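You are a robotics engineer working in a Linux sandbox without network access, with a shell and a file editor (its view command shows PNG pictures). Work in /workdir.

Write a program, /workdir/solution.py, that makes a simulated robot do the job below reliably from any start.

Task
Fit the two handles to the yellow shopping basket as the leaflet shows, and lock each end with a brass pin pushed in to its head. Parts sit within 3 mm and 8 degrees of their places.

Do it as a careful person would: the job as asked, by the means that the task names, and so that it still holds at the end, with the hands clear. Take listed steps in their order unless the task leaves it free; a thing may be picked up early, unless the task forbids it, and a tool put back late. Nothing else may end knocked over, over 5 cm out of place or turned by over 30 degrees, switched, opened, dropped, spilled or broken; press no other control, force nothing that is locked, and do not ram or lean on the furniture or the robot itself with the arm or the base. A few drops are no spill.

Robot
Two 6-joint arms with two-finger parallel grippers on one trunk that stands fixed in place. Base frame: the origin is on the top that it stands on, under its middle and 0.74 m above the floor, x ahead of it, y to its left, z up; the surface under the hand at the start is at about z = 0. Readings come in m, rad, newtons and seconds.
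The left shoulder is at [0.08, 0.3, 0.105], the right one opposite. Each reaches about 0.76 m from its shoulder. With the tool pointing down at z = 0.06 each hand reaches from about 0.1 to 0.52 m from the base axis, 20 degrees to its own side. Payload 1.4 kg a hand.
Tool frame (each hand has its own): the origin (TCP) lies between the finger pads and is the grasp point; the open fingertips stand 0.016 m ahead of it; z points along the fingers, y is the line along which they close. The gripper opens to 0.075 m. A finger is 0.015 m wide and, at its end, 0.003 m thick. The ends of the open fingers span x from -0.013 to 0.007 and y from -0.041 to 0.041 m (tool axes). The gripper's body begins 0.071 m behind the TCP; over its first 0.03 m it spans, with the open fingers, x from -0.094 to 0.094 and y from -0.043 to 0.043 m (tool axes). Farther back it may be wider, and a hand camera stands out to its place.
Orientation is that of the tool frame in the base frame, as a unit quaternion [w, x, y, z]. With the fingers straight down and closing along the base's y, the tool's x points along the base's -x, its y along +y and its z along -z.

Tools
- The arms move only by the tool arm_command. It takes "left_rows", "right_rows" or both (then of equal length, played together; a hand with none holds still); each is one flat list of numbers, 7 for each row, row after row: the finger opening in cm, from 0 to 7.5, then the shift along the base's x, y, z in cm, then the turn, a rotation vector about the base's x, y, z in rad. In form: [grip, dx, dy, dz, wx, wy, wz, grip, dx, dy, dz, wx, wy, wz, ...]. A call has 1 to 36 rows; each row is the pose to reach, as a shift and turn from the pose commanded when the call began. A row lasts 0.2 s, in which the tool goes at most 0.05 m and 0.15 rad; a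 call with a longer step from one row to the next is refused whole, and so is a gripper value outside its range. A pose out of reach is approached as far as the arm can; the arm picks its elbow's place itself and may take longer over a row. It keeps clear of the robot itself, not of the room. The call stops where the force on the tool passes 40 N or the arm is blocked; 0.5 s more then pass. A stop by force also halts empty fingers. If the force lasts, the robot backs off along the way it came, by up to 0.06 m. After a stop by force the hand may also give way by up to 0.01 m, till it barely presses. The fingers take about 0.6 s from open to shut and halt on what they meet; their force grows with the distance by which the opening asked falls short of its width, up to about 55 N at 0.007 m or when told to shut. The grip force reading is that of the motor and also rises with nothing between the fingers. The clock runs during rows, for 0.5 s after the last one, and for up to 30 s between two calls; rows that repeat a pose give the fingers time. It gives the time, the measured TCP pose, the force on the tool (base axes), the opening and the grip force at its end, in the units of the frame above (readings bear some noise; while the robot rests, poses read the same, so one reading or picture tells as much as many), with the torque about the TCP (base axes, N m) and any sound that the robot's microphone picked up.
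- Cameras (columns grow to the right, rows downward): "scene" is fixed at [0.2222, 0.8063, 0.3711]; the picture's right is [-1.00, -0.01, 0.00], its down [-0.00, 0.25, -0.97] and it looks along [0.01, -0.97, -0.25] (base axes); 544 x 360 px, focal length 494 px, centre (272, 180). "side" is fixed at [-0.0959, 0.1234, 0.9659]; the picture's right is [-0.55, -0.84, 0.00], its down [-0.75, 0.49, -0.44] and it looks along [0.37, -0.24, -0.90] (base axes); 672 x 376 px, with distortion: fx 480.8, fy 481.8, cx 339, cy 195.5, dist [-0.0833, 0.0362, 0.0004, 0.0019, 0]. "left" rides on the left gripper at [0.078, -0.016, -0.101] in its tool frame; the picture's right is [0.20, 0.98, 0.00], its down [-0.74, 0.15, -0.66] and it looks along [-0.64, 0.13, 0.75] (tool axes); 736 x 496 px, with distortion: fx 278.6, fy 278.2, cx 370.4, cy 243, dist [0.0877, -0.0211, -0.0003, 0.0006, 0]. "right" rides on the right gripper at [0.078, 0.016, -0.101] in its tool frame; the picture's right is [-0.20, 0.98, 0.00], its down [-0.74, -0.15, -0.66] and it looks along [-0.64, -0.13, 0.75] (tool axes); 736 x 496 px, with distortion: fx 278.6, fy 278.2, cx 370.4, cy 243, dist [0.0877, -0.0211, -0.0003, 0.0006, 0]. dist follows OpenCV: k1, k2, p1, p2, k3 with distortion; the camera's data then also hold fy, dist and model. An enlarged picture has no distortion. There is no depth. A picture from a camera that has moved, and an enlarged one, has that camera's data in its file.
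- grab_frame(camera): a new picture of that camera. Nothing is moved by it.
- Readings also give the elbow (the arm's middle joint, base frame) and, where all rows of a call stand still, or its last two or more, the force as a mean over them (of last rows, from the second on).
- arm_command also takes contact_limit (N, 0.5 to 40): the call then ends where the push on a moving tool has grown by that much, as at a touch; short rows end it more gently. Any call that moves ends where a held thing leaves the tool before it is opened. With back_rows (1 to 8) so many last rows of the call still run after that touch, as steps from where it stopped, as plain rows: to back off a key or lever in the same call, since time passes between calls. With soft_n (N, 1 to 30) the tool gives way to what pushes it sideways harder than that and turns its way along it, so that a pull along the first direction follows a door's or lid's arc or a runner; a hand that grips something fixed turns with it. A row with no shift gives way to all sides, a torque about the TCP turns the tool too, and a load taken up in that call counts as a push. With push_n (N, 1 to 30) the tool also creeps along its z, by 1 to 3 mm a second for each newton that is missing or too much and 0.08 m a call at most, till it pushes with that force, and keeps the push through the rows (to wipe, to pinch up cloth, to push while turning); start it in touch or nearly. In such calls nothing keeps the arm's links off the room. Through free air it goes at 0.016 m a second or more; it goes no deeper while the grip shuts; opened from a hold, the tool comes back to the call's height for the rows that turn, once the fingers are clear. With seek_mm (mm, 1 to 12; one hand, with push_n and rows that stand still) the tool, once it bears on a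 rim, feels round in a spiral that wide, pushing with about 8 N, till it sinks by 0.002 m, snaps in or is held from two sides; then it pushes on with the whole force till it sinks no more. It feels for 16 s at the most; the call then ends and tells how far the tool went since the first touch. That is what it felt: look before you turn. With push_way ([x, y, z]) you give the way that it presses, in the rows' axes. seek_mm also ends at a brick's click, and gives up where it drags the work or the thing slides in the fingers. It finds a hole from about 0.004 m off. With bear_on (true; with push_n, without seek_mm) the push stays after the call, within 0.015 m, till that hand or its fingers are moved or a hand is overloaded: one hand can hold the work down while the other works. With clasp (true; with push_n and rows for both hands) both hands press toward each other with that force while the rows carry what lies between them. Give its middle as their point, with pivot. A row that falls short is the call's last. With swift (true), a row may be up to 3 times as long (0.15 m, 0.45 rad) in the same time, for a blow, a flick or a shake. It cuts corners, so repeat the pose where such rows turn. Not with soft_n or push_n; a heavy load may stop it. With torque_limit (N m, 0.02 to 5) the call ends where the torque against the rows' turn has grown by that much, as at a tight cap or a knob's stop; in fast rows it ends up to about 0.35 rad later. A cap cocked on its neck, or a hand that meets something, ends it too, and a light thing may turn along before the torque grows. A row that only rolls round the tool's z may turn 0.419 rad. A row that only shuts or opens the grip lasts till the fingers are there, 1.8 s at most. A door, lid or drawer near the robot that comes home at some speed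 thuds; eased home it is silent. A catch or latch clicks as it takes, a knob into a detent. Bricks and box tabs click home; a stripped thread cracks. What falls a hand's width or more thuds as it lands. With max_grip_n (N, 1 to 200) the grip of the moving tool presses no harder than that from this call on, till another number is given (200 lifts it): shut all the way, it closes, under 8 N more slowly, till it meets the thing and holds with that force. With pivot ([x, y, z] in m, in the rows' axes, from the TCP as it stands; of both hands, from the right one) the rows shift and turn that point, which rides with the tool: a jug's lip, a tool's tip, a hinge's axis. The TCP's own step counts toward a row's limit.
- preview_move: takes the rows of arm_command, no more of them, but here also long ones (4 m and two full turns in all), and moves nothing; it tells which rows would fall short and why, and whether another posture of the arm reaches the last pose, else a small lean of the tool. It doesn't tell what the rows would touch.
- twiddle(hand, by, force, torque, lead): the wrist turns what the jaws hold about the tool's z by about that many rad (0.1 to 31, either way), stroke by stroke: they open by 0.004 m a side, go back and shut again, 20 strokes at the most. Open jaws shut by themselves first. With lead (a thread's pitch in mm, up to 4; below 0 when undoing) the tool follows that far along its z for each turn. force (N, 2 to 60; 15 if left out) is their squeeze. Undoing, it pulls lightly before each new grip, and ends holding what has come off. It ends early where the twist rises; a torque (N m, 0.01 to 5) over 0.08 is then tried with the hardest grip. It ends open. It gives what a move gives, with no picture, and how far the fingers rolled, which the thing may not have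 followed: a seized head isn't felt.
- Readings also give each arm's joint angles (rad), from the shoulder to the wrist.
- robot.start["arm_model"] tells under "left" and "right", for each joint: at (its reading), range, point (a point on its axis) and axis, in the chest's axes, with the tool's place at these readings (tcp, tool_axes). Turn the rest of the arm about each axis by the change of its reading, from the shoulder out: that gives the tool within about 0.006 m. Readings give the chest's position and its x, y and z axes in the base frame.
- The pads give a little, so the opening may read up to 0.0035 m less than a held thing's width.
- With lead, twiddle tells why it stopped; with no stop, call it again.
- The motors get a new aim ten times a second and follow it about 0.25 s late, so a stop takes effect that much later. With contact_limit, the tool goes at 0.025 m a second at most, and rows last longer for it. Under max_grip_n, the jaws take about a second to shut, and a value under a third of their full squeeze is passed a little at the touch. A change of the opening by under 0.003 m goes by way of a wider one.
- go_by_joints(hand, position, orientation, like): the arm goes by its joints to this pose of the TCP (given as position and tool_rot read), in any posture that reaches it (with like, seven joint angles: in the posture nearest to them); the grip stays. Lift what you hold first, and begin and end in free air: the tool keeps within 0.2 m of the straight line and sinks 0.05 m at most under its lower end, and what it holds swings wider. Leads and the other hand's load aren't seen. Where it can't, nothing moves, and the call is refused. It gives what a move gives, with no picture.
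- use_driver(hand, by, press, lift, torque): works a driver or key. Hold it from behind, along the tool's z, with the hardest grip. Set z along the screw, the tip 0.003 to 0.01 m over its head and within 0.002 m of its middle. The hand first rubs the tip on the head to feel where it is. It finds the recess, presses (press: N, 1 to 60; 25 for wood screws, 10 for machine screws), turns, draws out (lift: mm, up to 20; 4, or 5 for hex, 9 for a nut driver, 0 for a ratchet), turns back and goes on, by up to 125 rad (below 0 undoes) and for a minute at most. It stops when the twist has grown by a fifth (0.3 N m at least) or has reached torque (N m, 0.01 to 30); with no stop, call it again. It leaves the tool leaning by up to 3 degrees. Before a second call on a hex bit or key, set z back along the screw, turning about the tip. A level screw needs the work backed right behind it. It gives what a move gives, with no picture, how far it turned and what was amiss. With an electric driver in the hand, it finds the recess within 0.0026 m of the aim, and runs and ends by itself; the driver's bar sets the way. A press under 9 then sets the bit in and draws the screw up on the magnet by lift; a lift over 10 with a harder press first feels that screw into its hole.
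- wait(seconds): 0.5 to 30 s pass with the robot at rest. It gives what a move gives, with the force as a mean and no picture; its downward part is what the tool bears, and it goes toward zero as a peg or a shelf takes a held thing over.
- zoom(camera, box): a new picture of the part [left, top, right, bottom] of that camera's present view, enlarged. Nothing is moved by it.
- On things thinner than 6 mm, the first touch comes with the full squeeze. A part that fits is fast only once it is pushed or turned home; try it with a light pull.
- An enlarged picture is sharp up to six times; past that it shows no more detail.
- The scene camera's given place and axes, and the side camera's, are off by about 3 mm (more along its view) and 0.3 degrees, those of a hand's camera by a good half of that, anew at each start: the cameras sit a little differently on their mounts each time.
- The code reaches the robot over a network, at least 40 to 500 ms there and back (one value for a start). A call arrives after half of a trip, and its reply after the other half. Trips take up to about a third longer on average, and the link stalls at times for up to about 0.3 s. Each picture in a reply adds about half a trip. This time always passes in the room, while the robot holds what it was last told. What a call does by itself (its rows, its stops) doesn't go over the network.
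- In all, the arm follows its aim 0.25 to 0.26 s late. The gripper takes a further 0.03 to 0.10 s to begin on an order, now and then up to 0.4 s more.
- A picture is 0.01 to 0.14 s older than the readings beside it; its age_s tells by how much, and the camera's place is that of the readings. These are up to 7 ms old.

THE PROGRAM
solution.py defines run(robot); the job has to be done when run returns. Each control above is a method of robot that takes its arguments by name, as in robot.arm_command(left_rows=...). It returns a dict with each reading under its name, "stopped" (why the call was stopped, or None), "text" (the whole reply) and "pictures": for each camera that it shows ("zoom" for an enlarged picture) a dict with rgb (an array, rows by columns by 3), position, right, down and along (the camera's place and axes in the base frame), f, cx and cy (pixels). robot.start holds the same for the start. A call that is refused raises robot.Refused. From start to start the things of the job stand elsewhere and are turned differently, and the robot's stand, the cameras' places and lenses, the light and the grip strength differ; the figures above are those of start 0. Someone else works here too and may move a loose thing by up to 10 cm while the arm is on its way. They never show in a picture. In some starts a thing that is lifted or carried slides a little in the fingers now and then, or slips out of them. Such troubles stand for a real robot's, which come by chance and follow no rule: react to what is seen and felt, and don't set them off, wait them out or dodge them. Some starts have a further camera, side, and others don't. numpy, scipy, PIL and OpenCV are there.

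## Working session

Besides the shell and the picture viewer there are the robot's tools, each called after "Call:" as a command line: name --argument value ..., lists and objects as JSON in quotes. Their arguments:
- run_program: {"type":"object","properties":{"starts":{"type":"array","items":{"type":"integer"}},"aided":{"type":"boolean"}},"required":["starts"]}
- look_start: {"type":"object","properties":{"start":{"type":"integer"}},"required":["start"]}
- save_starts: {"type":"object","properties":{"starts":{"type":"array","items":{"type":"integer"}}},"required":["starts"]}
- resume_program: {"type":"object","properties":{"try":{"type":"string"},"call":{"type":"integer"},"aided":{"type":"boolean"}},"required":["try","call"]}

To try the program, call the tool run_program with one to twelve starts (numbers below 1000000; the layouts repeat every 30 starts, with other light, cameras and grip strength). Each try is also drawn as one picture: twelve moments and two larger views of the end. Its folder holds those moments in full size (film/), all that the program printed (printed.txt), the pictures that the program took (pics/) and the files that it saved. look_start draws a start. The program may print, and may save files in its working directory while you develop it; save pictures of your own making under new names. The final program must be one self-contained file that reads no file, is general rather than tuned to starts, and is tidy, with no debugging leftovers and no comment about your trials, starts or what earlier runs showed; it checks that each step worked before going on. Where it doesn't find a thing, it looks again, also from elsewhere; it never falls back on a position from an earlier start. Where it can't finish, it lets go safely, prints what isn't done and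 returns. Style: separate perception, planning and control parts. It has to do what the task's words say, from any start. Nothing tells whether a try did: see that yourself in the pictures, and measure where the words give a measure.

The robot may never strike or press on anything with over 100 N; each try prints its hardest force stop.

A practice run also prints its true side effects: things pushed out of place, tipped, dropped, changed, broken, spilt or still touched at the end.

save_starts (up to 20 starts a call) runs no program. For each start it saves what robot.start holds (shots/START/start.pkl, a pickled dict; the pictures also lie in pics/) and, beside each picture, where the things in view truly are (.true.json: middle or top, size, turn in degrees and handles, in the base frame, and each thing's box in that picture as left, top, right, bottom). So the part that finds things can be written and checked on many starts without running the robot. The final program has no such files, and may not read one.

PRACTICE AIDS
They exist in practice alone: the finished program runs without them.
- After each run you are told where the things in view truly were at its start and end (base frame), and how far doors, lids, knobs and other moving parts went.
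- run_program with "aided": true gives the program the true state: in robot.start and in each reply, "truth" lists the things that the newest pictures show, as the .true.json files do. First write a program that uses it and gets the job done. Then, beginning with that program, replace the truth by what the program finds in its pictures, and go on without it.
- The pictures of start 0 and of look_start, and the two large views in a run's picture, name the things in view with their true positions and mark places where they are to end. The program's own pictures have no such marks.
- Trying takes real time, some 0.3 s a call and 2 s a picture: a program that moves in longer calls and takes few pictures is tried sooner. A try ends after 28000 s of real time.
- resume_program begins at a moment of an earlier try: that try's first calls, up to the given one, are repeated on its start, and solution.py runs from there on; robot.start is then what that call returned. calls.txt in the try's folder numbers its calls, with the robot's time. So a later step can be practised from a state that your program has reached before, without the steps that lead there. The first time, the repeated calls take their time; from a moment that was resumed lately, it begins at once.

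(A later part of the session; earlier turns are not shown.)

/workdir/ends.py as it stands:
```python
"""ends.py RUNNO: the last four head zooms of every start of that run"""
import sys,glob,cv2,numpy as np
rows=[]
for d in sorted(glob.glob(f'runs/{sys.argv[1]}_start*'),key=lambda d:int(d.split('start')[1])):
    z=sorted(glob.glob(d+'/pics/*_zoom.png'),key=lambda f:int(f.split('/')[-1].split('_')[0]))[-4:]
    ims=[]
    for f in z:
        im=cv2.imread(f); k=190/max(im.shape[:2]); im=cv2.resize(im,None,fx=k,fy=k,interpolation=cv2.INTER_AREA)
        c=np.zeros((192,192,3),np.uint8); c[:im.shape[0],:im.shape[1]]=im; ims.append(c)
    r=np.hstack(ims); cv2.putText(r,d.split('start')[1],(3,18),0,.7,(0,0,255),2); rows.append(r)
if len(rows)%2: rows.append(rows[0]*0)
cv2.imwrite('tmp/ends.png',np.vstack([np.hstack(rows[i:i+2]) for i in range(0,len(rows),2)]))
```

Call:
run_program --starts '[411,412,413,414,415,416,417,418,419,423,428,438]' --aided false

```text
start 411: the program ran to its end; ended at 614 s after 493 calls; force stops 0; side effects: none; picture: runs/042_start411/film.png
truly, at the start (base frame, m): shopping basket middle [0.217, 0.015, 0.055], turned 110.0 degrees; basket handle middle [0.267, 0.2, 0.065], turned -85.0 degrees; brass pin middle [0.142, 0.227, 0.006], turned 50.0 degrees; brass pin middle [0.46, 0.202, 0.006], turned -175.0 degrees; basket handle middle [0.304, -0.181, 0.065], turned -93.0 degrees; brass pin middle [0.186, -0.204, 0.006], turned 20.0 degrees; brass pin middle [0.332, -0.262, 0.005], turned 86.0 degrees; wing nut middle [0.325, 0.345, 0.01], turned -20.0 degrees; strap guide middle [0.265, 0.32, 0.017], turned -90.0 degrees; handle holder middle [0.303, -0.206, 0.012], turned -93.0 degrees; wing nut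 middle [0.325, 0.42, 0.01], turned -70.0 degrees; handle holder middle [0.264, 0.225, 0.012], turned -85.0 degrees; brass spacer middle [0.265, 0.375, 0.011], turned -90.0 degrees; brass spacer middle [0.265, 0.425, 0.011], turned -90.0 degrees; roller middle [0.2, 0.335, 0.011], turned -90.0 degrees; leaflet middle [0.553, -0.114, 0.133], turned -102.0 degrees
truly, at the end (base frame, m): shopping basket middle [0.216, 0.02, 0.055], turned 108.0 degrees; basket handle middle [0.19, 0.096, 0.133], turned -72.0 degrees; brass pin middle [0.197, -0.08, 0.089], turned 20.0 degrees; basket handle middle [0.241, -0.057, 0.133], turned -71.0 degrees; brass pin middle [0.141, 0.088, 0.089], turned -162.0 degrees; strap guide middle [0.265, 0.32, 0.017], turned -90.0 degrees; brass spacer middle [0.265, 0.375, 0.011], turned -90.0 degrees; roller middle [0.2, 0.335, 0.011], turned -90.0 degrees; wing nut middle [0.325, 0.345, 0.01], turned -20.0 degrees; brass spacer middle [0.265, 0.425, 0.011], turned -90.0 degrees; roller middle [0.2, 0.405, 0.011], turned -90.0 degrees; handle holder middle [0.303, -0.206, 0.012], turned -93.0 degrees; wing nut middle [0.325, 0.42, 0.01], turned -70.0 degrees; handle holder middle [0.264, 0.225, 0.012], turned -85.0 degrees; leaflet middle [0.553, -0.114, 0.133], turned -102.0 degrees; straightener base middle [0.26, 0.622, 0.03], turned -90.0 degrees
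Trouble: a pin is no longer where it was.
Both handles are fitted and locked.

start 412: the program ran to its end; ended at 650 s after 474 calls; force stops 0; side effects: none; picture: runs/042_start412/film.png
truly, at the start (base frame, m): shopping basket middle [0.359, -0.049, 0.055], turned -10.0 degrees; basket handle middle [0.26, 0.135, 0.065], turned -90.0 degrees; brass pin middle [0.144, 0.208, 0.006], turned -135.0 degrees; brass pin middle [0.189, 0.002, 0.006], turned 68.0 degrees; basket handle middle [0.329, -0.216, 0.065], turned -87.0 degrees; brass pin middle [0.154, -0.08, 0.005], turned 148.0 degrees; brass pin middle [0.345, -0.381, 0.006], turned 139.0 degrees; handle holder middle [0.331, -0.241, 0.012], turned -87.0 degrees; wing nut middle [0.325, 0.295, 0.01], turned -20.0 degrees; wing nut middle [0.325, 0.37, 0.01], turned -70.0 degrees; strap guide middle [0.265, 0.27, 0.017], turned -90.0 degrees; brass spacer middle [0.265, 0.325, 0.011], turned -90.0 degrees; brass spacer middle [0.265, 0.375, 0.011], turned -90.0 degrees; handle holder middle [0.26, 0.16, 0.012], turned -90.0 degrees; roller middle [0.2, 0.285, 0.011], turned -90.0 degrees; roller middle [0.2, 0.355, 0.011], turned -90.0 degrees
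truly, at the end (base frame, m): shopping basket middle [0.338, -0.053, 0.055], turned 3.0 degrees; basket handle middle [0.258, -0.057, 0.133], turned -177.0 degrees; brass pin middle [0.424, 0.001, 0.089], turned 94.0 degrees; brass pin middle [0.252, -0.107, 0.089], turned -87.0 degrees; basket handle middle [0.419, -0.049, 0.133], turned 3.0 degrees; brass pin middle [0.43, -0.098, 0.089], turned 91.0 degrees; brass pin middle [0.248, -0.008, 0.089], turned -87.0 degrees; strap guide middle [0.265, 0.27, 0.017], turned -90.0 degrees; brass spacer middle [0.265, 0.325, 0.011], turned -90.0 degrees; brass spacer middle [0.265, 0.375, 0.011], turned -90.0 degrees; roller middle [0.2, 0.355, 0.011], turned -90.0 degrees; wing nut middle [0.325, 0.37, 0.01], turned -70.0 degrees; roller middle [0.2, 0.285, 0.011], turned -90.0 degrees; wing nut middle [0.325, 0.295, 0.01], turned -20.0 degrees; handle holder middle [0.33, -0.241, 0.012], turned -87.0 degrees; handle holder middle [0.26, 0.16, 0.012], turned -90.0 degrees
Both handles are fitted and locked.

start 413: the program ran to its end; ended at 704 s after 557 calls; force stops 0; side effects: none; picture: runs/042_start413/film.png
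truly, at the start (base frame, m): shopping basket middle [0.255, -0.07, 0.055], turned 2.0 degrees; basket handle middle [0.26, 0.135, 0.065], turned -90.0 degrees; brass pin middle [0.128, 0.073, 0.006], turned -115.0 degrees; brass pin middle [0.198, 0.214, 0.006], turned -91.0 degrees; basket handle middle [0.239, -0.228, 0.065], turned -91.0 degrees; brass pin middle [0.224, -0.317, 0.005], turned 135.0 degrees; brass pin middle [0.222, -0.363, 0.006], turned -10.0 degrees; wing nut middle [0.325, 0.295, 0.01], turned -20.0 degrees; wing nut middle [0.325, 0.37, 0.01], turned -70.0 degrees; strap guide middle [0.265, 0.27, 0.017], turned -90.0 degrees; brass spacer middle [0.265, 0.325, 0.011], turned -90.0 degrees; brass spacer middle [0.265, 0.375, 0.011], turned -90.0 degrees; handle holder middle [0.239, -0.253, 0.012], turned -91.0 degrees; handle holder middle [0.26, 0.16, 0.012], turned -90.0 degrees; roller middle [0.2, 0.285, 0.011], turned -90.0 degrees; roller middle [0.2, 0.355, 0.011], turned -90.0 degrees
truly, at the end (base frame, m): shopping basket middle [0.235, -0.067, 0.055], turned 3.0 degrees; basket handle middle [0.316, -0.063, 0.133], turned -177.0 degrees; brass pin middle [0.145, -0.022, 0.089], turned -85.0 degrees; brass pin middle [0.321, -0.013, 0.089], turned 91.0 degrees; basket handle middle [0.155, -0.071, 0.133], turned 3.0 degrees; brass pin middle [0.327, -0.112, 0.089], turned -74.0 degrees; brass pin middle [0.149, -0.121, 0.089], turned -88.0 degrees; strap guide middle [0.265, 0.27, 0.017], turned -90.0 degrees; brass spacer middle [0.265, 0.325, 0.011], turned -90.0 degrees; brass spacer middle [0.265, 0.375, 0.011], turned -90.0 degrees; wing nut middle [0.325, 0.295, 0.01], turned -20.0 degrees; wing nut middle [0.325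, 0.37, 0.01], turned -70.0 degrees; handle holder middle [0.239, -0.253, 0.012], turned -91.0 degrees; roller middle [0.2, 0.355, 0.011], turned -90.0 degrees; roller middle [0.2, 0.285, 0.011], turned -90.0 degrees; handle holder middle [0.26, 0.16, 0.012], turned -90.0 degrees
Both handles are fitted and locked.

start 414: the program ran to its end; ended at 680 s after 570 calls; force stops 0; side effects: none; picture: runs/042_start414/film.png
truly, at the start (base frame, m): shopping basket middle [0.18, -0.07, 0.055], turned 5.0 degrees; basket handle middle [0.319, 0.087, 0.065], turned -87.0 degrees; brass pin middle [0.08, 0.14, 0.006], turned 3.0 degrees; brass pin middle [0.175, 0.104, 0.006], turned 168.0 degrees; basket handle middle [0.239, -0.279, 0.065], turned -67.0 degrees; brass pin middle [0.324, -0.447, 0.006], turned 93.0 degrees; brass pin middle [0.4, -0.218, 0.006], turned 40.0 degrees; wing nut middle [0.325, 0.32, 0.01], turned -70.0 degrees; wing nut middle [0.325, 0.245, 0.01], turned -20.0 degrees; brass spacer middle [0.265, 0.275, 0.011], turned -90.0 degrees; brass spacer middle [0.265, 0.325, 0.011], turned -90.0 degrees; strap guide middle [0.265, 0.22, 0.017], turned -90.0 degrees; handle holder middle [0.248, -0.302, 0.012], turned -67.0 degrees; roller middle [0.2, 0.305, 0.011], turned -90.0 degrees; handle holder middle [0.318, 0.111, 0.012], turned -87.0 degrees; roller middle [0.2, 0.235, 0.011], turned -90.0 degrees
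truly, at the end (base frame, m): shopping basket middle [0.183, -0.089, 0.055], turned 17.0 degrees; basket handle middle [0.26, -0.065, 0.133], turned 17.0 degrees; brass pin middle [0.084, -0.067, 0.089], turned -74.0 degrees; brass pin middle [0.112, -0.162, 0.089], turned -73.0 degrees; basket handle middle [0.106, -0.112, 0.133], turned 17.0 degrees; brass pin middle [0.283, -0.11, 0.089], turned 121.0 degrees; brass pin middle [0.253, -0.015, 0.089], turned 106.0 degrees; brass spacer middle [0.265, 0.325, 0.011], turned -90.0 degrees; handle holder middle [0.248, -0.302, 0.012], turned -67.0 degrees; brass spacer middle [0.265, 0.275, 0.011], turned -90.0 degrees; wing nut middle [0.325, 0.32, 0.01], turned -70.0 degrees; roller middle [0.2, 0.305, 0.011], turned -90.0 degrees; strap guide middle [0.265, 0.22, 0.017], turned -90.0 degrees; wing nut middle [0.325, 0.245, 0.01], turned -20.0 degrees; roller middle [0.2, 0.235, 0.011], turned -90.0 degrees; straightener base middle [0.26, 0.522, 0.03], turned -90.0 degrees
Trouble: the basket is not in sight.
Trouble: something is in the right hand's way.
Both handles are fitted and locked.

start 415: the program ran to its end; ended at 843 s after 715 calls; force stops 0; side effects: none; picture: runs/042_start415/film.png
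truly, at the start (base frame, m): shopping basket middle [0.265, -0.054, 0.055], turned 176.0 degrees; basket handle middle [0.28, 0.153, 0.065], turned -88.0 degrees; brass pin middle [0.082, 0.108, 0.006], turned -101.0 degrees; brass pin middle [0.346, 0.096, 0.006], turned -152.0 degrees; basket handle middle [0.234, -0.209, 0.065], turned -93.0 degrees; brass pin middle [0.318, -0.322, 0.006], turned -83.0 degrees; brass pin middle [0.363, -0.229, 0.006], turned -109.0 degrees; wing nut middle [0.325, 0.295, 0.01], turned -20.0 degrees; wing nut middle [0.325, 0.37, 0.01], turned -70.0 degrees; strap guide middle [0.265, 0.27, 0.017], turned -90.0 degrees; brass spacer middle [0.265, 0.325, 0.011], turned -90.0 degrees; handle holder middle [0.279, 0.178, 0.012], turned -88.0 degrees; handle holder middle [0.233, -0.234, 0.012], turned -93.0 degrees; leaflet middle [0.556, -0.139, 0.133], turned -97.0 degrees; roller middle [0.2, 0.285, 0.011], turned -90.0 degrees; roller middle [0.2, 0.355, 0.011], turned -90.0 degrees
truly, at the end (base frame, m): shopping basket middle [0.267, -0.042, 0.055], turned 168.0 degrees; basket handle middle [0.346, -0.058, 0.133], turned -12.0 degrees; brass pin middle [0.17, -0.072, 0.089], turned -101.0 degrees; brass pin middle [0.365, -0.011, 0.089], turned -102.0 degrees; basket handle middle [0.188, -0.025, 0.133], turned -12.0 degrees; brass pin middle [0.19, 0.025, 0.089], turned -100.0 degrees; brass pin middle [0.343, -0.109, 0.089], turned 78.0 degrees; strap guide middle [0.265, 0.27, 0.017], turned -90.0 degrees; brass spacer middle [0.265, 0.325, 0.011], turned -90.0 degrees; roller middle [0.2, 0.355, 0.011], turned -90.0 degrees; handle holder middle [0.233, -0.234, 0.012], turned -93.0 degrees; roller middle [0.2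, 0.285, 0.011], turned -90.0 degrees; wing nut middle [0.325, 0.37, 0.01], turned -70.0 degrees; wing nut middle [0.325, 0.295, 0.01], turned -20.0 degrees; handle holder middle [0.279, 0.178, 0.012], turned -88.0 degrees; straightener base middle [0.26, 0.572, 0.03], turned -90.0 degrees
Trouble: a pin is not in its hole.
Both handles are fitted and locked.

start 416: the program ran to its end; ended at 531 s after 440 calls; force stops 0; side effects: none; picture: runs/042_start416/film.png
truly, at the start (base frame, m): shopping basket middle [0.189, -0.062, 0.055], turned 179.0 degrees; basket handle middle [0.25, 0.142, 0.065], turned -89.0 degrees; brass pin middle [0.341, 0.075, 0.006], turned 96.0 degrees; brass pin middle [0.415, 0.242, 0.006], turned -178.0 degrees; basket handle middle [0.26, -0.215, 0.065], turned -90.0 degrees; brass pin middle [0.193, -0.296, 0.005], turned -99.0 degrees; brass pin middle [0.218, -0.35, 0.006], turned -8.0 degrees; wing nut middle [0.325, 0.295, 0.01], turned -20.0 degrees; wing nut middle [0.325, 0.37, 0.01], turned -70.0 degrees; strap guide middle [0.265, 0.27, 0.017], turned -90.0 degrees; brass spacer middle [0.265, 0.325, 0.011], turned -90.0 degrees; handle holder middle [0.26, -0.24, 0.012], turned -90.0 degrees; brass spacer middle [0.265, 0.375, 0.011], turned -90.0 degrees; handle holder middle [0.25, 0.167, 0.012], turned -89.0 degrees; roller middle [0.2, 0.285, 0.011], turned -90.0 degrees; roller middle [0.2, 0.355, 0.011], turned -90.0 degrees
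truly, at the end (base frame, m): shopping basket middle [0.208, -0.06, 0.055], turned 176.0 degrees; basket handle middle [0.127, -0.055, 0.133], turned 176.0 degrees; brass pin middle [0.116, -0.104, 0.089], turned -98.0 degrees; brass pin middle [0.3, -0.017, 0.089], turned 85.0 degrees; basket handle middle [0.288, -0.066, 0.133], turned -4.0 degrees; brass pin middle [0.123, -0.004, 0.089], turned -95.0 degrees; strap guide middle [0.265, 0.27, 0.017], turned -90.0 degrees; brass spacer middle [0.265, 0.325, 0.011], turned -90.0 degrees; brass spacer middle [0.265, 0.375, 0.011], turned -90.0 degrees; wing nut middle [0.325, 0.295, 0.01], turned -20.0 degrees; wing nut middle [0.325, 0.37, 0.01], turned -70.0 degrees; roller middle [0.2, 0.355, 0.011], turned -90.0 degrees; roller middle [0.2, 0.285, 0.011], turned -90.0 degrees; handle holder middle [0.26, -0.24, 0.012], turned -90.0 degrees; handle holder middle [0.25, 0.167, 0.012], turned -90.0 degrees; straightener base middle [0.26, 0.572, 0.03], turned -90.0 degrees
Both handles are fitted and locked.

start 417: the program ran to its end; ended at 674 s after 531 calls; force stops 0; side effects: none; picture: runs/042_start417/film.png
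truly, at the start (base frame, m): shopping basket middle [0.271, -0.025, 0.055], turned 171.0 degrees; basket handle middle [0.213, 0.138, 0.065], turned -84.0 degrees; brass pin middle [0.3, 0.288, 0.006], turned -146.0 degrees; brass pin middle [0.327, 0.167, 0.006], turned -31.0 degrees; basket handle middle [0.203, -0.206, 0.065], turned -92.0 degrees; brass pin middle [0.127, -0.008, 0.006], turned -80.0 degrees; brass pin middle [0.37, -0.208, 0.006], turned -93.0 degrees; wing nut middle [0.275, 0.345, 0.01], turned -20.0 degrees; wing nut middle [0.275, 0.42, 0.01], turned -70.0 degrees; strap guide middle [0.215, 0.32, 0.017], turned -90.0 degrees; handle holder middle [0.202, -0.231, 0.012], turned -92.0 degrees; brass spacer middle [0.215, 0.375, 0.011], turned -90.0 degrees; brass spacer middle [0.215, 0.425, 0.011], turned -90.0 degrees; handle holder middle [0.211, 0.163, 0.012], turned -84.0 degrees; roller middle [0.15, 0.335, 0.011], turned -90.0 degrees; leaflet middle [0.509, 0.032, 0.133], turned -85.0 degrees
truly, at the end (base frame, m): shopping basket middle [0.246, -0.028, 0.055], turned 151.0 degrees; basket handle middle [0.176, 0.012, 0.133], turned 151.0 degrees; brass pin middle [0.193, 0.059, 0.089], turned -119.0 degrees; brass pin middle [0.144, -0.028, 0.089], turned -119.0 degrees; basket handle middle [0.316, -0.068, 0.133], turned -29.0 degrees; brass pin middle [0.348, -0.028, 0.089], turned 61.0 degrees; strap guide middle [0.215, 0.32, 0.017], turned -90.0 degrees; wing nut middle [0.275, 0.345, 0.01], turned -20.0 degrees; brass spacer middle [0.215, 0.375, 0.011], turned -90.0 degrees; wing nut middle [0.275, 0.42, 0.01], turned -70.0 degrees; brass spacer middle [0.215, 0.425, 0.011], turned -90.0 degrees; roller middle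 [0.15, 0.335, 0.011], turned -90.0 degrees; handle holder middle [0.202, -0.231, 0.012], turned -92.0 degrees; roller middle [0.15, 0.405, 0.011], turned -90.0 degrees; handle holder middle [0.211, 0.163, 0.012], turned -84.0 degrees; cover plate middle [0.326, 0.61, 0.017], turned -90.0 degrees
Both handles are fitted and locked.

start 418: the program ran to its end; ended at 796 s after 640 calls; force stops 0; side effects: none; picture: runs/042_start418/film.png
truly, at the start (base frame, m): shopping basket middle [0.233, -0.101, 0.055], turned -5.0 degrees; basket handle middle [0.293, 0.072, 0.065], turned -92.0 degrees; brass pin middle [0.179, 0.083, 0.006], turned 155.0 degrees; brass pin middle [0.396, -0.006, 0.006], turned -18.0 degrees; basket handle middle [0.218, -0.341, 0.065], turned -84.0 degrees; brass pin middle [0.331, -0.464, 0.006], turned 170.0 degrees; wing nut middle [0.325, 0.27, 0.01], turned -70.0 degrees; wing nut middle [0.325, 0.195, 0.01], turned -20.0 degrees; brass spacer middle [0.265, 0.275, 0.011], turned -90.0 degrees; brass spacer middle [0.265, 0.225, 0.011], turned -90.0 degrees; cover plate middle [0.376, 0.46, 0.017], turned -90.0 degrees; plate rest middle [0.375, 0.46, 0.007], turned -90.0 degrees; strap guide middle [0.265, 0.17, 0.017], turned -90.0 degrees; roller middle [0.2, 0.255, 0.011], turned -90.0 degrees; straightener base middle [0.26, 0.472, 0.03], turned -90.0 degrees; handle holder middle [0.294, 0.097, 0.012], turned -92.0 degrees
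truly, at the end (base frame, m): shopping basket middle [0.231, -0.087, 0.055], turned 12.0 degrees; basket handle middle [0.309, -0.071, 0.133], turned 12.0 degrees; brass pin middle [0.134, -0.057, 0.089], turned -77.0 degrees; brass pin middle [0.307, -0.02, 0.089], turned -79.0 degrees; basket handle middle [0.152, -0.104, 0.133], turned 12.0 degrees; brass pin middle [0.327, -0.118, 0.089], turned 101.0 degrees; brass pin middle [0.154, -0.154, 0.089], turned -80.0 degrees; handle holder middle [0.221, -0.366, 0.012], turned -84.0 degrees; brass spacer middle [0.265, 0.275, 0.011], turned -90.0 degrees; wing nut middle [0.325, 0.27, 0.01], turned -70.0 degrees; brass spacer middle [0.265, 0.225, 0.011], turned -90.0 degrees; roller middle [0.2, 0.255, 0.011], turned -90.0 degrees; strap guide middle [0.265, 0.17, 0.017], turned -90.0 degrees; straightener base middle [0.26, 0.472, 0.03], turned -90.0 degrees; wing nut middle [0.325, 0.195, 0.01], turned -20.0 degrees; cover plate middle [0.376, 0.46, 0.017], turned -90.0 degrees
Trouble: a pin is no longer where it was.
Trouble: a pin was not found.
Both handles are fitted and locked.

start 419: the program ran to its end; ended at 679 s after 439 calls; force stops 0; side effects: none; picture: runs/042_start419/film.png
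truly, at the start (base frame, m): shopping basket middle [0.287, 0.138, 0.055], turned 92.0 degrees; basket handle middle [0.217, 0.306, 0.065], turned -97.0 degrees; brass pin middle [0.187, -0.011, 0.006], turned -60.0 degrees; brass pin middle [0.39, 0.273, 0.006], turned -72.0 degrees; basket handle middle [0.21, -0.065, 0.065], turned -90.0 degrees; brass pin middle [0.095, -0.018, 0.006], turned 99.0 degrees; brass pin middle [0.34, 0.011, 0.006], turned -42.0 degrees; handle holder middle [0.221, 0.331, 0.012], turned -97.0 degrees; wing nut middle [0.275, 0.445, 0.01], turned -20.0 degrees; strap guide middle [0.215, 0.42, 0.017], turned -90.0 degrees; leaflet middle [0.561, 0.09, 0.133], turned -94.0 degrees; brass spacer middle [0.215, 0.475, 0.011], turned -90.0 degrees; wing nut middle [0.275, 0.52, 0.01], turned -70.0 degrees; roller middle [0.15, 0.435, 0.011], turned -90.0 degrees; handle holder middle [0.21, -0.09, 0.012], turned -90.0 degrees; brass spacer middle [0.215, 0.525, 0.011], turned -90.0 degrees
truly, at the end (base frame, m): shopping basket middle [0.286, 0.133, 0.055], turned 88.0 degrees; basket handle middle [0.289, 0.214, 0.133], turned -92.0 degrees; brass pin middle [0.339, 0.22, 0.089], turned 179.0 degrees; brass pin middle [0.332, 0.043, 0.089], turned 2.0 degrees; basket handle middle [0.282, 0.053, 0.133], turned -92.0 degrees; brass pin middle [0.24, 0.223, 0.089], turned 177.0 degrees; brass pin middle [0.232, 0.047, 0.089], turned -3.0 degrees; handle holder middle [0.221, 0.331, 0.012], turned -97.0 degrees; strap guide middle [0.215, 0.42, 0.017], turned -90.0 degrees; wing nut middle [0.275, 0.445, 0.01], turned -20.0 degrees; brass spacer middle [0.215, 0.475, 0.011], turned -90.0 degrees; roller middle [0.15, 0.435,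 0.011], turned -90.0 degrees; wing nut middle [0.275, 0.52, 0.01], turned -70.0 degrees; brass spacer middle [0.215, 0.525, 0.011], turned -90.0 degrees; roller middle [0.15, 0.505, 0.011], turned -90.0 degrees; handle holder middle [0.21, -0.09, 0.012], turned -90.0 degrees
Both handles are fitted and locked.

start 423: the program ran to its end; ended at 1498 s after 1033 calls; force stops 0; side effects: none; picture: runs/042_start423/film.png
truly, at the start (base frame, m): shopping basket middle [0.294, 0.01, 0.055], turned -91.0 degrees; basket handle middle [0.223, 0.222, 0.065], turned -93.0 degrees; brass pin middle [0.162, -0.002, 0.006], turned -169.0 degrees; brass pin middle [0.315, 0.166, 0.006], turned 172.0 degrees; basket handle middle [0.325, -0.198, 0.065], turned -103.0 degrees; brass pin middle [0.065, -0.164, 0.006], turned 54.0 degrees; brass pin middle [0.318, -0.125, 0.006], turned -160.0 degrees; wing nut middle [0.325, 0.345, 0.01], turned -20.0 degrees; handle holder middle [0.32, -0.223, 0.012], turned -103.0 degrees; strap guide middle [0.265, 0.32, 0.017], turned -90.0 degrees; wing nut middle [0.325, 0.42, 0.01], turned -70.0 degrees; brass spacer middle [0.265, 0.375, 0.011], turned -90.0 degrees; handle holder middle [0.225, 0.247, 0.012], turned -93.0 degrees; brass spacer middle [0.265, 0.425, 0.011], turned -90.0 degrees; roller middle [0.2, 0.335, 0.011], turned -90.0 degrees; roller middle [0.2, 0.405, 0.011], turned -90.0 degrees
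truly, at the end (base frame, m): shopping basket middle [0.265, 0.007, 0.055], turned -95.0 degrees; basket handle middle [0.272, 0.087, 0.133], turned -95.0 degrees; brass pin middle [0.207, -0.077, 0.089], turned -5.0 degrees; brass pin middle [0.322, 0.091, 0.089], turned 174.0 degrees; basket handle middle [0.258, -0.074, 0.133], turned -95.0 degrees; brass pin middle [0.223, 0.1, 0.089], turned 177.0 degrees; brass pin middle [0.306, -0.086, 0.089], turned -7.0 degrees; strap guide middle [0.265, 0.32, 0.017], turned -90.0 degrees; brass spacer middle [0.265, 0.375, 0.011], turned -90.0 degrees; wing nut middle [0.325, 0.345, 0.01], turned -20.0 degrees; roller middle [0.2, 0.335, 0.011], turned -90.0 degrees; brass spacer middle [0.265, 0.425, 0.011], turned -90.0 degrees; wing nut middle [0.325, 0.42, 0.01], turned -70.0 degrees; handle holder middle [0.225, 0.247, 0.012], turned -93.0 degrees; handle holder middle [0.32, -0.223, 0.012], turned -104.0 degrees; roller middle [0.2, 0.405, 0.011], turned -90.0 degrees
Trouble: the pin does not show between the fingers.
Trouble: the basket is not in sight.
Trouble: the basket is not in sight.
Trouble: the basket moves before the pin has reached it.
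Trouble: a pin is no longer where it was.
Trouble: a pose is beyond the left arm's reach.
Both handles are fitted and locked.

start 428: the program ran to its end; ended at 579 s after 489 calls; force stops 0; side effects: none; picture: runs/042_start428/film.png
truly, at the start (base frame, m): shopping basket middle [0.267, 0.088, 0.055], turned -92.0 degrees; basket handle middle [0.226, 0.291, 0.065], turned -85.0 degrees; brass pin middle [0.149, 0.216, 0.006], turned -119.0 degrees; brass pin middle [0.26, 0.224, 0.006], turned -3.0 degrees; basket handle middle [0.14, -0.067, 0.065], turned -82.0 degrees; brass pin middle [0.293, -0.244, 0.006], turned 25.0 degrees; brass pin middle [0.407, -0.071, 0.006], turned 12.0 degrees; leaflet middle [0.558, 0.173, 0.133], turned -95.0 degrees; handle holder middle [0.224, 0.316, 0.012], turned -85.0 degrees; wing nut middle [0.275, 0.445, 0.01], turned -20.0 degrees; strap guide middle [0.215, 0.42, 0.017], turned -90.0 degrees; brass spacer middle [0.215, 0.475, 0.011], turned -90.0 degrees; wing nut middle [0.275, 0.52, 0.01], turned -70.0 degrees; roller middle [0.15, 0.435, 0.011], turned -90.0 degrees; brass spacer middle [0.215, 0.525, 0.011], turned -90.0 degrees; roller middle [0.15, 0.505, 0.011], turned -90.0 degrees
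truly, at the end (base frame, m): shopping basket middle [0.276, 0.084, 0.055], turned -86.0 degrees; basket handle middle [0.27, 0.164, 0.133], turned -86.0 degrees; brass pin middle [0.221, 0.169, 0.089], turned -180.0 degrees; brass pin middle [0.32, 0.175, 0.089], turned -177.0 degrees; basket handle middle [0.281, 0.003, 0.133], turned -86.0 degrees; brass pin middle [0.332, -0.002, 0.089], turned 18.0 degrees; brass pin middle [0.232, -0.008, 0.089], turned 3.0 degrees; handle holder middle [0.224, 0.316, 0.012], turned -85.0 degrees; strap guide middle [0.215, 0.42, 0.017], turned -90.0 degrees; wing nut middle [0.275, 0.445, 0.01], turned -20.0 degrees; brass spacer middle [0.215, 0.475, 0.011], turned -90.0 degrees; roller middle [0.15, 0.435, 0.011], turned -90.0 degrees; wing nut middle [0.275, 0.52, 0.01], turned -70.0 degrees; brass spacer middle [0.215, 0.525, 0.011], turned -90.0 degrees; roller middle [0.15, 0.505, 0.011], turned -90.0 degrees; leaflet middle [0.558, 0.173, 0.133], turned -95.0 degrees
Both handles are fitted and locked.

start 438: the program ran to its end; ended at 1496 s after 895 calls; force stops 0; side effects: none; picture: runs/042_start438/film.png
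truly, at the start (base frame, m): shopping basket middle [0.285, 0.009, 0.055], turned -93.0 degrees; basket handle middle [0.228, 0.159, 0.065], turned -87.0 degrees; brass pin middle [0.067, 0.159, 0.006], turned 116.0 degrees; brass pin middle [0.11, 0.22, 0.006], turned -23.0 degrees; basket handle middle [0.226, -0.194, 0.065], turned -107.0 degrees; brass pin middle [0.085, -0.015, 0.006], turned 124.0 degrees; brass pin middle [0.346, -0.229, 0.006], turned -157.0 degrees; wing nut middle [0.275, 0.345, 0.01], turned -20.0 degrees; strap guide middle [0.215, 0.32, 0.017], turned -90.0 degrees; handle holder middle [0.219, -0.218, 0.012], turned -107.0 degrees; handle holder middle [0.227, 0.184, 0.012], turned -87.0 degrees; roller middle [0.15, 0.335, 0.011], turned -90.0 degrees; roller middle [0.15, 0.405, 0.011], turned -90.0 degrees; leaflet middle [0.541, 0.028, 0.133], turned -94.0 degrees; cover plate middle [0.326, 0.61, 0.017], turned -90.0 degrees; plate rest middle [0.325, 0.61, 0.007], turned -90.0 degrees
truly, at the end (base frame, m): shopping basket middle [0.302, 0.003, 0.055], turned -84.0 degrees; basket handle middle [0.294, 0.083, 0.133], turned -84.0 degrees; brass pin middle [0.261, -0.09, 0.089], turned 5.0 degrees; brass pin middle [0.244, 0.086, 0.089], turned -163.0 degrees; basket handle middle [0.31, -0.077, 0.133], turned -84.0 degrees; brass pin middle [0.343, 0.096, 0.089], turned -172.0 degrees; brass pin middle [0.36, -0.08, 0.089], turned -178.0 degrees; strap guide middle [0.215, 0.32, 0.017], turned -90.0 degrees; wing nut middle [0.275, 0.345, 0.01], turned -20.0 degrees; brass spacer middle [0.215, 0.375, 0.011], turned -90.0 degrees; wing nut middle [0.275, 0.42, 0.01], turned -70.0 degrees; brass spacer middle [0.215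, 0.425, 0.011], turned -90.0 degrees; handle holder middle [0.218, -0.217, 0.012], turned -106.0 degrees; roller middle [0.15, 0.335, 0.011], turned -90.0 degrees; roller middle [0.15, 0.405, 0.011], turned -90.0 degrees; handle holder middle [0.227, 0.184, 0.012], turned -87.0 degrees
Trouble: the right arm was stopped: stopped in row 11 (right hand): the held thing left the tool; the commanded pose is now the measured one.
Trouble: a pin is no longer where it was.
Trouble: the pin does not show between the fingers.
Trouble: the pin cannot reach its hole as it is held.
Trouble: the pin cannot reach its hole as it is held.
Trouble: no way to go on was found.
Both handles are fitted and locked.
```

```bash
cd /workdir; cat > tmp/chk42.py <<'E'
import numpy as np
D={
411:((.216,.02,108),[(.19,.096),(.241,-.057)],[(.197,-.08),(.141,.088)]),
412:((.338,-.053,3),[(.258,-.057),(.419,-.049)],[(.424,.001),(.252,-.107),(.43,-.098),(.248,-.008)]),
413:((.235,-.067,3),[(.316,-.063),(.155,-.071)],[(.145,-.022),(.321,-.013),(.327,-.112),(.149,-.121)]),
414:((.183,-.089,17),[(.26,-.065),(.106,-.112)],[(.084,-.067),(.112,-.162),(.283,-.11),(.253,-.015)]),
415:((.267,-.042,168),[(.346,-.058),(.188,-.025)],[(.17,-.072),(.365,-.011),(.19,.025),(.343,-.109)]),
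416:((.208,-.06,176),[(.127,-.055),(.288,-.066)],[(.116,-.104),(.3,-.017),(.123,-.004)]),
417:((.246,-.028,151),[(.176,.012),(.316,-.068)],[(.193,.059),(.144,-.028),(.348,-.028)]),
418:((.231,-.087,12),[(.309,-.071),(.152,-.104)],[(.134,-.057),(.307,-.02),(.327,-.118),(.154,-.154)]),
419:((.286,.133,88),[(.289,.214),(.282,.053)],[(.339,.22),(.332,.043),(.24,.223),(.232,.047)]),
423:((.265,.007,-95),[(.272,.087),(.258,-.074)],[(.207,-.077),(.322,.091),(.223,.1),(.306,-.086)]),
428:((.276,.084,-86),[(.27,.164),(.281,.003)],[(.221,.169),(.32,.175),(.332,-.002),(.232,-.008)]),
438:((.302,.003,-84),[(.294,.083),(.31,-.077)],[(.261,-.09),(.244,.086),(.343,.096),(.36,-.08)])}
for s,(b,H,P) in D.items():
    a=np.radians(b[2]+90); R=np.array([[np.cos(a),-np.sin(a)],[np.sin(a),np.cos(a)]])
    f=lambda p:tuple(float(v) for v in (((np.array(p)-b[:2])@R)*1e3).round(1))
    print(s,'H',[f(h) for h in H],'P',[f(p) for p in P])
E
python tmp/chk42.py; python ends.py 042
```

```text
411 H [(1.2, -80.3), (0.0, 81.0)] P [(49.0, 89.2), (50.3, -87.8)]
412 H [(0.2, 80.1), (-0.2, -81.1)] P [(49.4, -88.7), (-49.4, 88.7), (-49.8, -89.5), (49.6, 87.5)]
413 H [(-0.2, -81.1), (0.2, 80.1)] P [(49.6, 87.5), (49.4, -88.7), (-49.8, -89.5), (-49.4, 88.7)]
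414 H [(0.4, -80.7), (0.5, 80.4)] P [(50.0, 88.2), (-49.1, 89.2), (-49.3, -89.5), (50.3, -88.6)]
415 H [(-0.8, 80.6), (-0.2, -80.8)] P [(49.5, -88.6), (-50.7, 89.4), (-49.5, -89.2), (49.7, 88.3)]
416 H [(0.7, -81.2), (0.4, 80.2)] P [(50.3, -88.7), (-49.3, 88.8), (-49.9, -88.7)]
417 H [(-1.0, -80.6), (1.0, 80.6)] P [(-50.4, -88.5), (49.5, -89.2), (-49.5, 89.2)]
418 H [(-0.6, -79.6), (-0.2, 80.8)] P [(49.5, 88.6), (49.7, -88.3), (-50.3, -87.5), (-49.5, 89.2)]
419 H [(-0.2, -81.1), (1.2, 80.1)] P [(-49.9, -88.8), (-49.1, 88.3), (49.1, -88.3), (51.0, 87.8)]
423 H [(0.0, 80.3), (0.1, -81.3)] P [(-50.5, -88.7), (49.5, 88.6), (-49.9, 89.0), (48.9, -89.1)]
428 H [(-0.4, 80.2), (-0.7, -81.2)] P [(-48.9, 88.6), (50.2, 87.7), (49.9, -89.7), (-50.3, -88.7)]
438 H [(0.4, 80.4), (-0.4, -80.4)] P [(-50.5, -88.2), (-49.0, 88.6), (50.5, 88.2), (49.0, -88.6)]
```

View /workdir/tmp/ends.png

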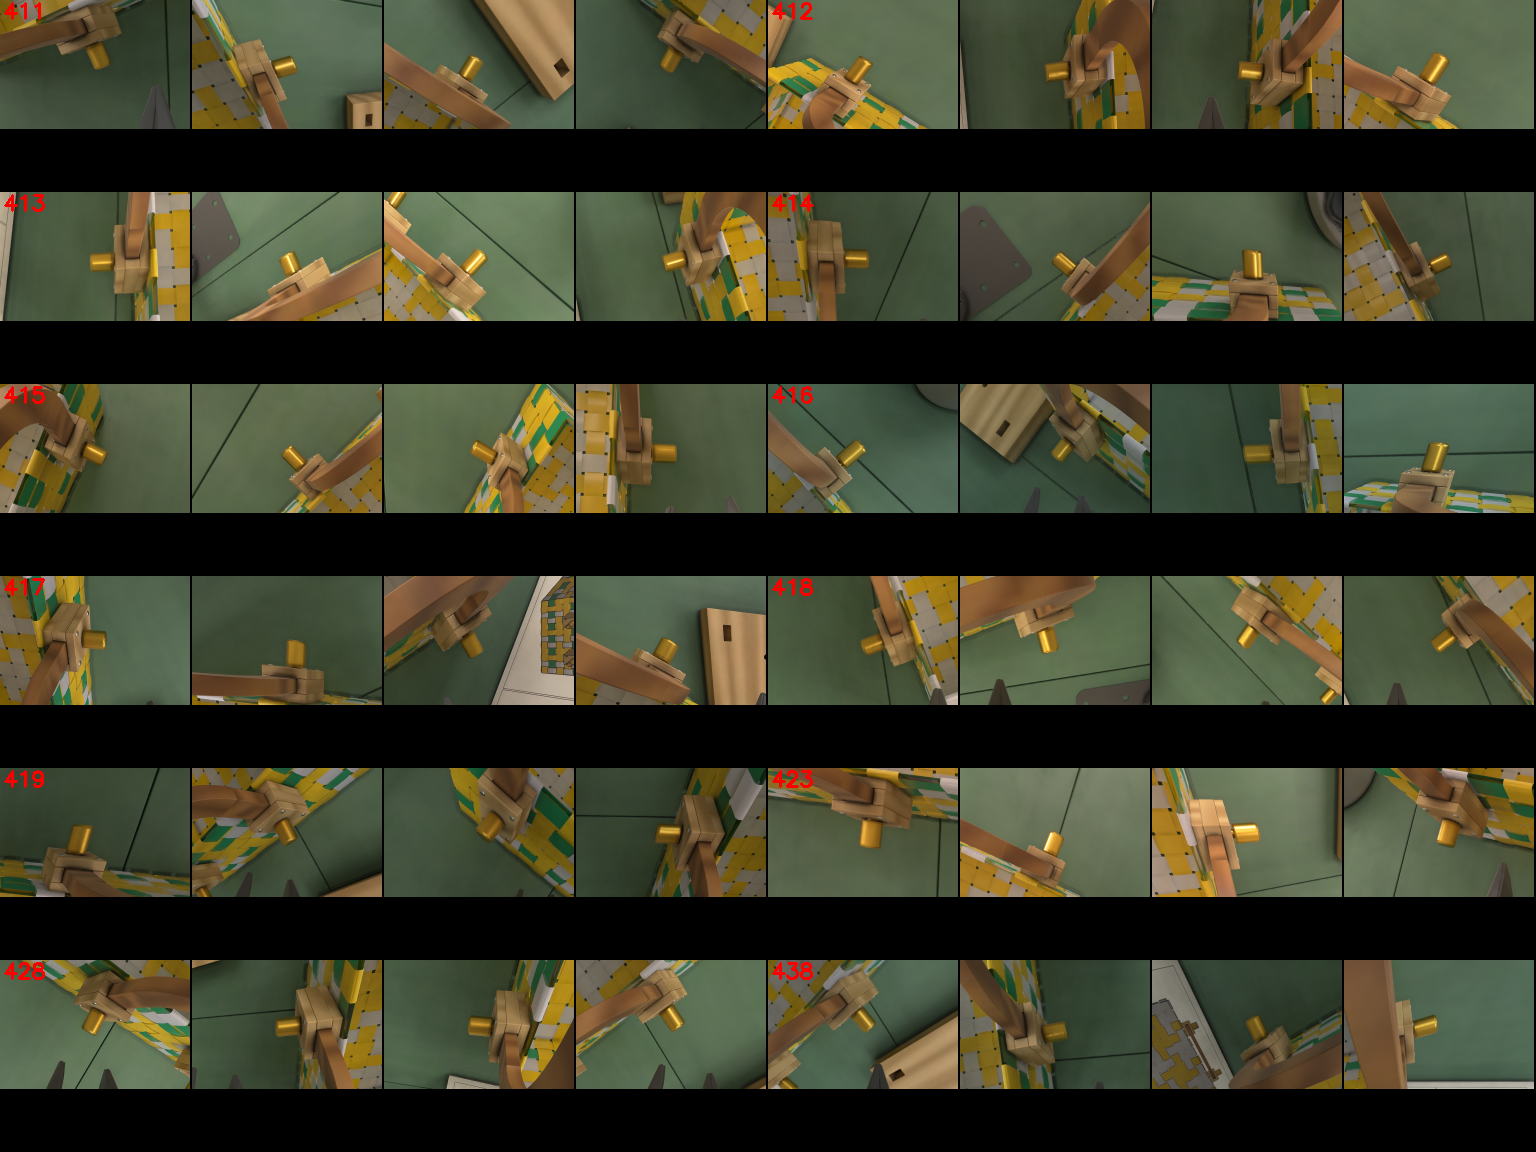

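```bash
cd /workdir && cat callmap.py | head -40; cat tmp/seq.py; cat w.py; head -5 runs/042_start423/calls.txt | cut -c1-250; ls runs/042_start423; ls runs/042_start423/pics | wc -l
```

```text
"""callmap.py RUN picfrom picto: calls with their picture numbers"""
import sys,glob
d='runs/'+sys.argv[1]
pics=sorted((int(f.split('/')[-1].split('_')[0]),f.split('/')[-1]) for f in glob.glob(d+'/pics/*.png')); pics=[p for p in pics if p[0]>0]
it=iter(pics); cur=0
for l in open(d+'/calls.txt'):
    p=''
    if 'grab_frame' in l or 'zoom' in l: cur,p=next(it)
    if int(sys.argv[2])<=cur<=int(sys.argv[3]): print(l.strip(),p)
"""seq.py RUN: all zoom pictures as a contact sheet"""
import sys,glob,cv2,numpy as np
z=sorted(glob.glob(f'runs/{sys.argv[1]}/pics/*_zoom.png'),key=lambda f:int(f.split('/')[-1].split('_')[0]))
a,b=(int(x) for x in sys.argv[2:4]) if len(sys.argv)>3 else (0,10**6)
ims=[]
for f in z:
    n=int(f.split('/')[-1].split('_')[0])
    if not a<=n<=b: continue
    im=cv2.imread(f); c=cv2.resize(im,(156,106),interpolation=cv2.INTER_AREA); cv2.putText(c,str(n),(2,14),0,.5,(0,0,255),2); ims.append(c)
while len(ims)%10: ims.append(ims[0]*0)
cv2.imwrite(sys.argv[4] if len(sys.argv)>4 else 'tmp/a.png',np.vstack([np.hstack(ims[i:i+10]) for i in range(0,len(ims),10)]))
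"""w.py RUN n,n,n [cols] [scale]: pictures by file number"""
import sys,glob,cv2,numpy as np
ims=[]
for n in sys.argv[2].split(','):
    f=glob.glob(f'runs/{sys.argv[1]}/pics/{int(n):03d}_*.png')[0]; im=cv2.resize(cv2.imread(f),(736,496)); cv2.putText(im,f.split('/')[-1],(5,25),0,.9,(0,0,255),2); ims.append(im)
c=int(sys.argv[3]) if len(sys.argv)>3 else 3; k=float(sys.argv[4]) if len(sys.argv)>4 else .6
while len(ims)%c: ims.append(ims[0]*0)
cv2.imwrite('tmp/a.png',cv2.resize(np.vstack([np.hstack(ims[i:i+c]) for i in range(0,len(ims),c)]),None,fx=k,fy=k,interpolation=cv2.INTER_AREA))
1 2.5 s arm_command
2 5.1 s arm_command
3 8.6 s arm_command
4 8.9 s grab_frame
5 13.9 s arm_command
calls.txt
film
film.png
pics
printed.txt
solution.py
822
```

```bash
cd /workdir && python tmp/seq.py 042_start423 0 10000 tmp/s1.png; python tmp/seq.py 042_start414 0 10000 tmp/s2.png
```

```text
(no output)
```

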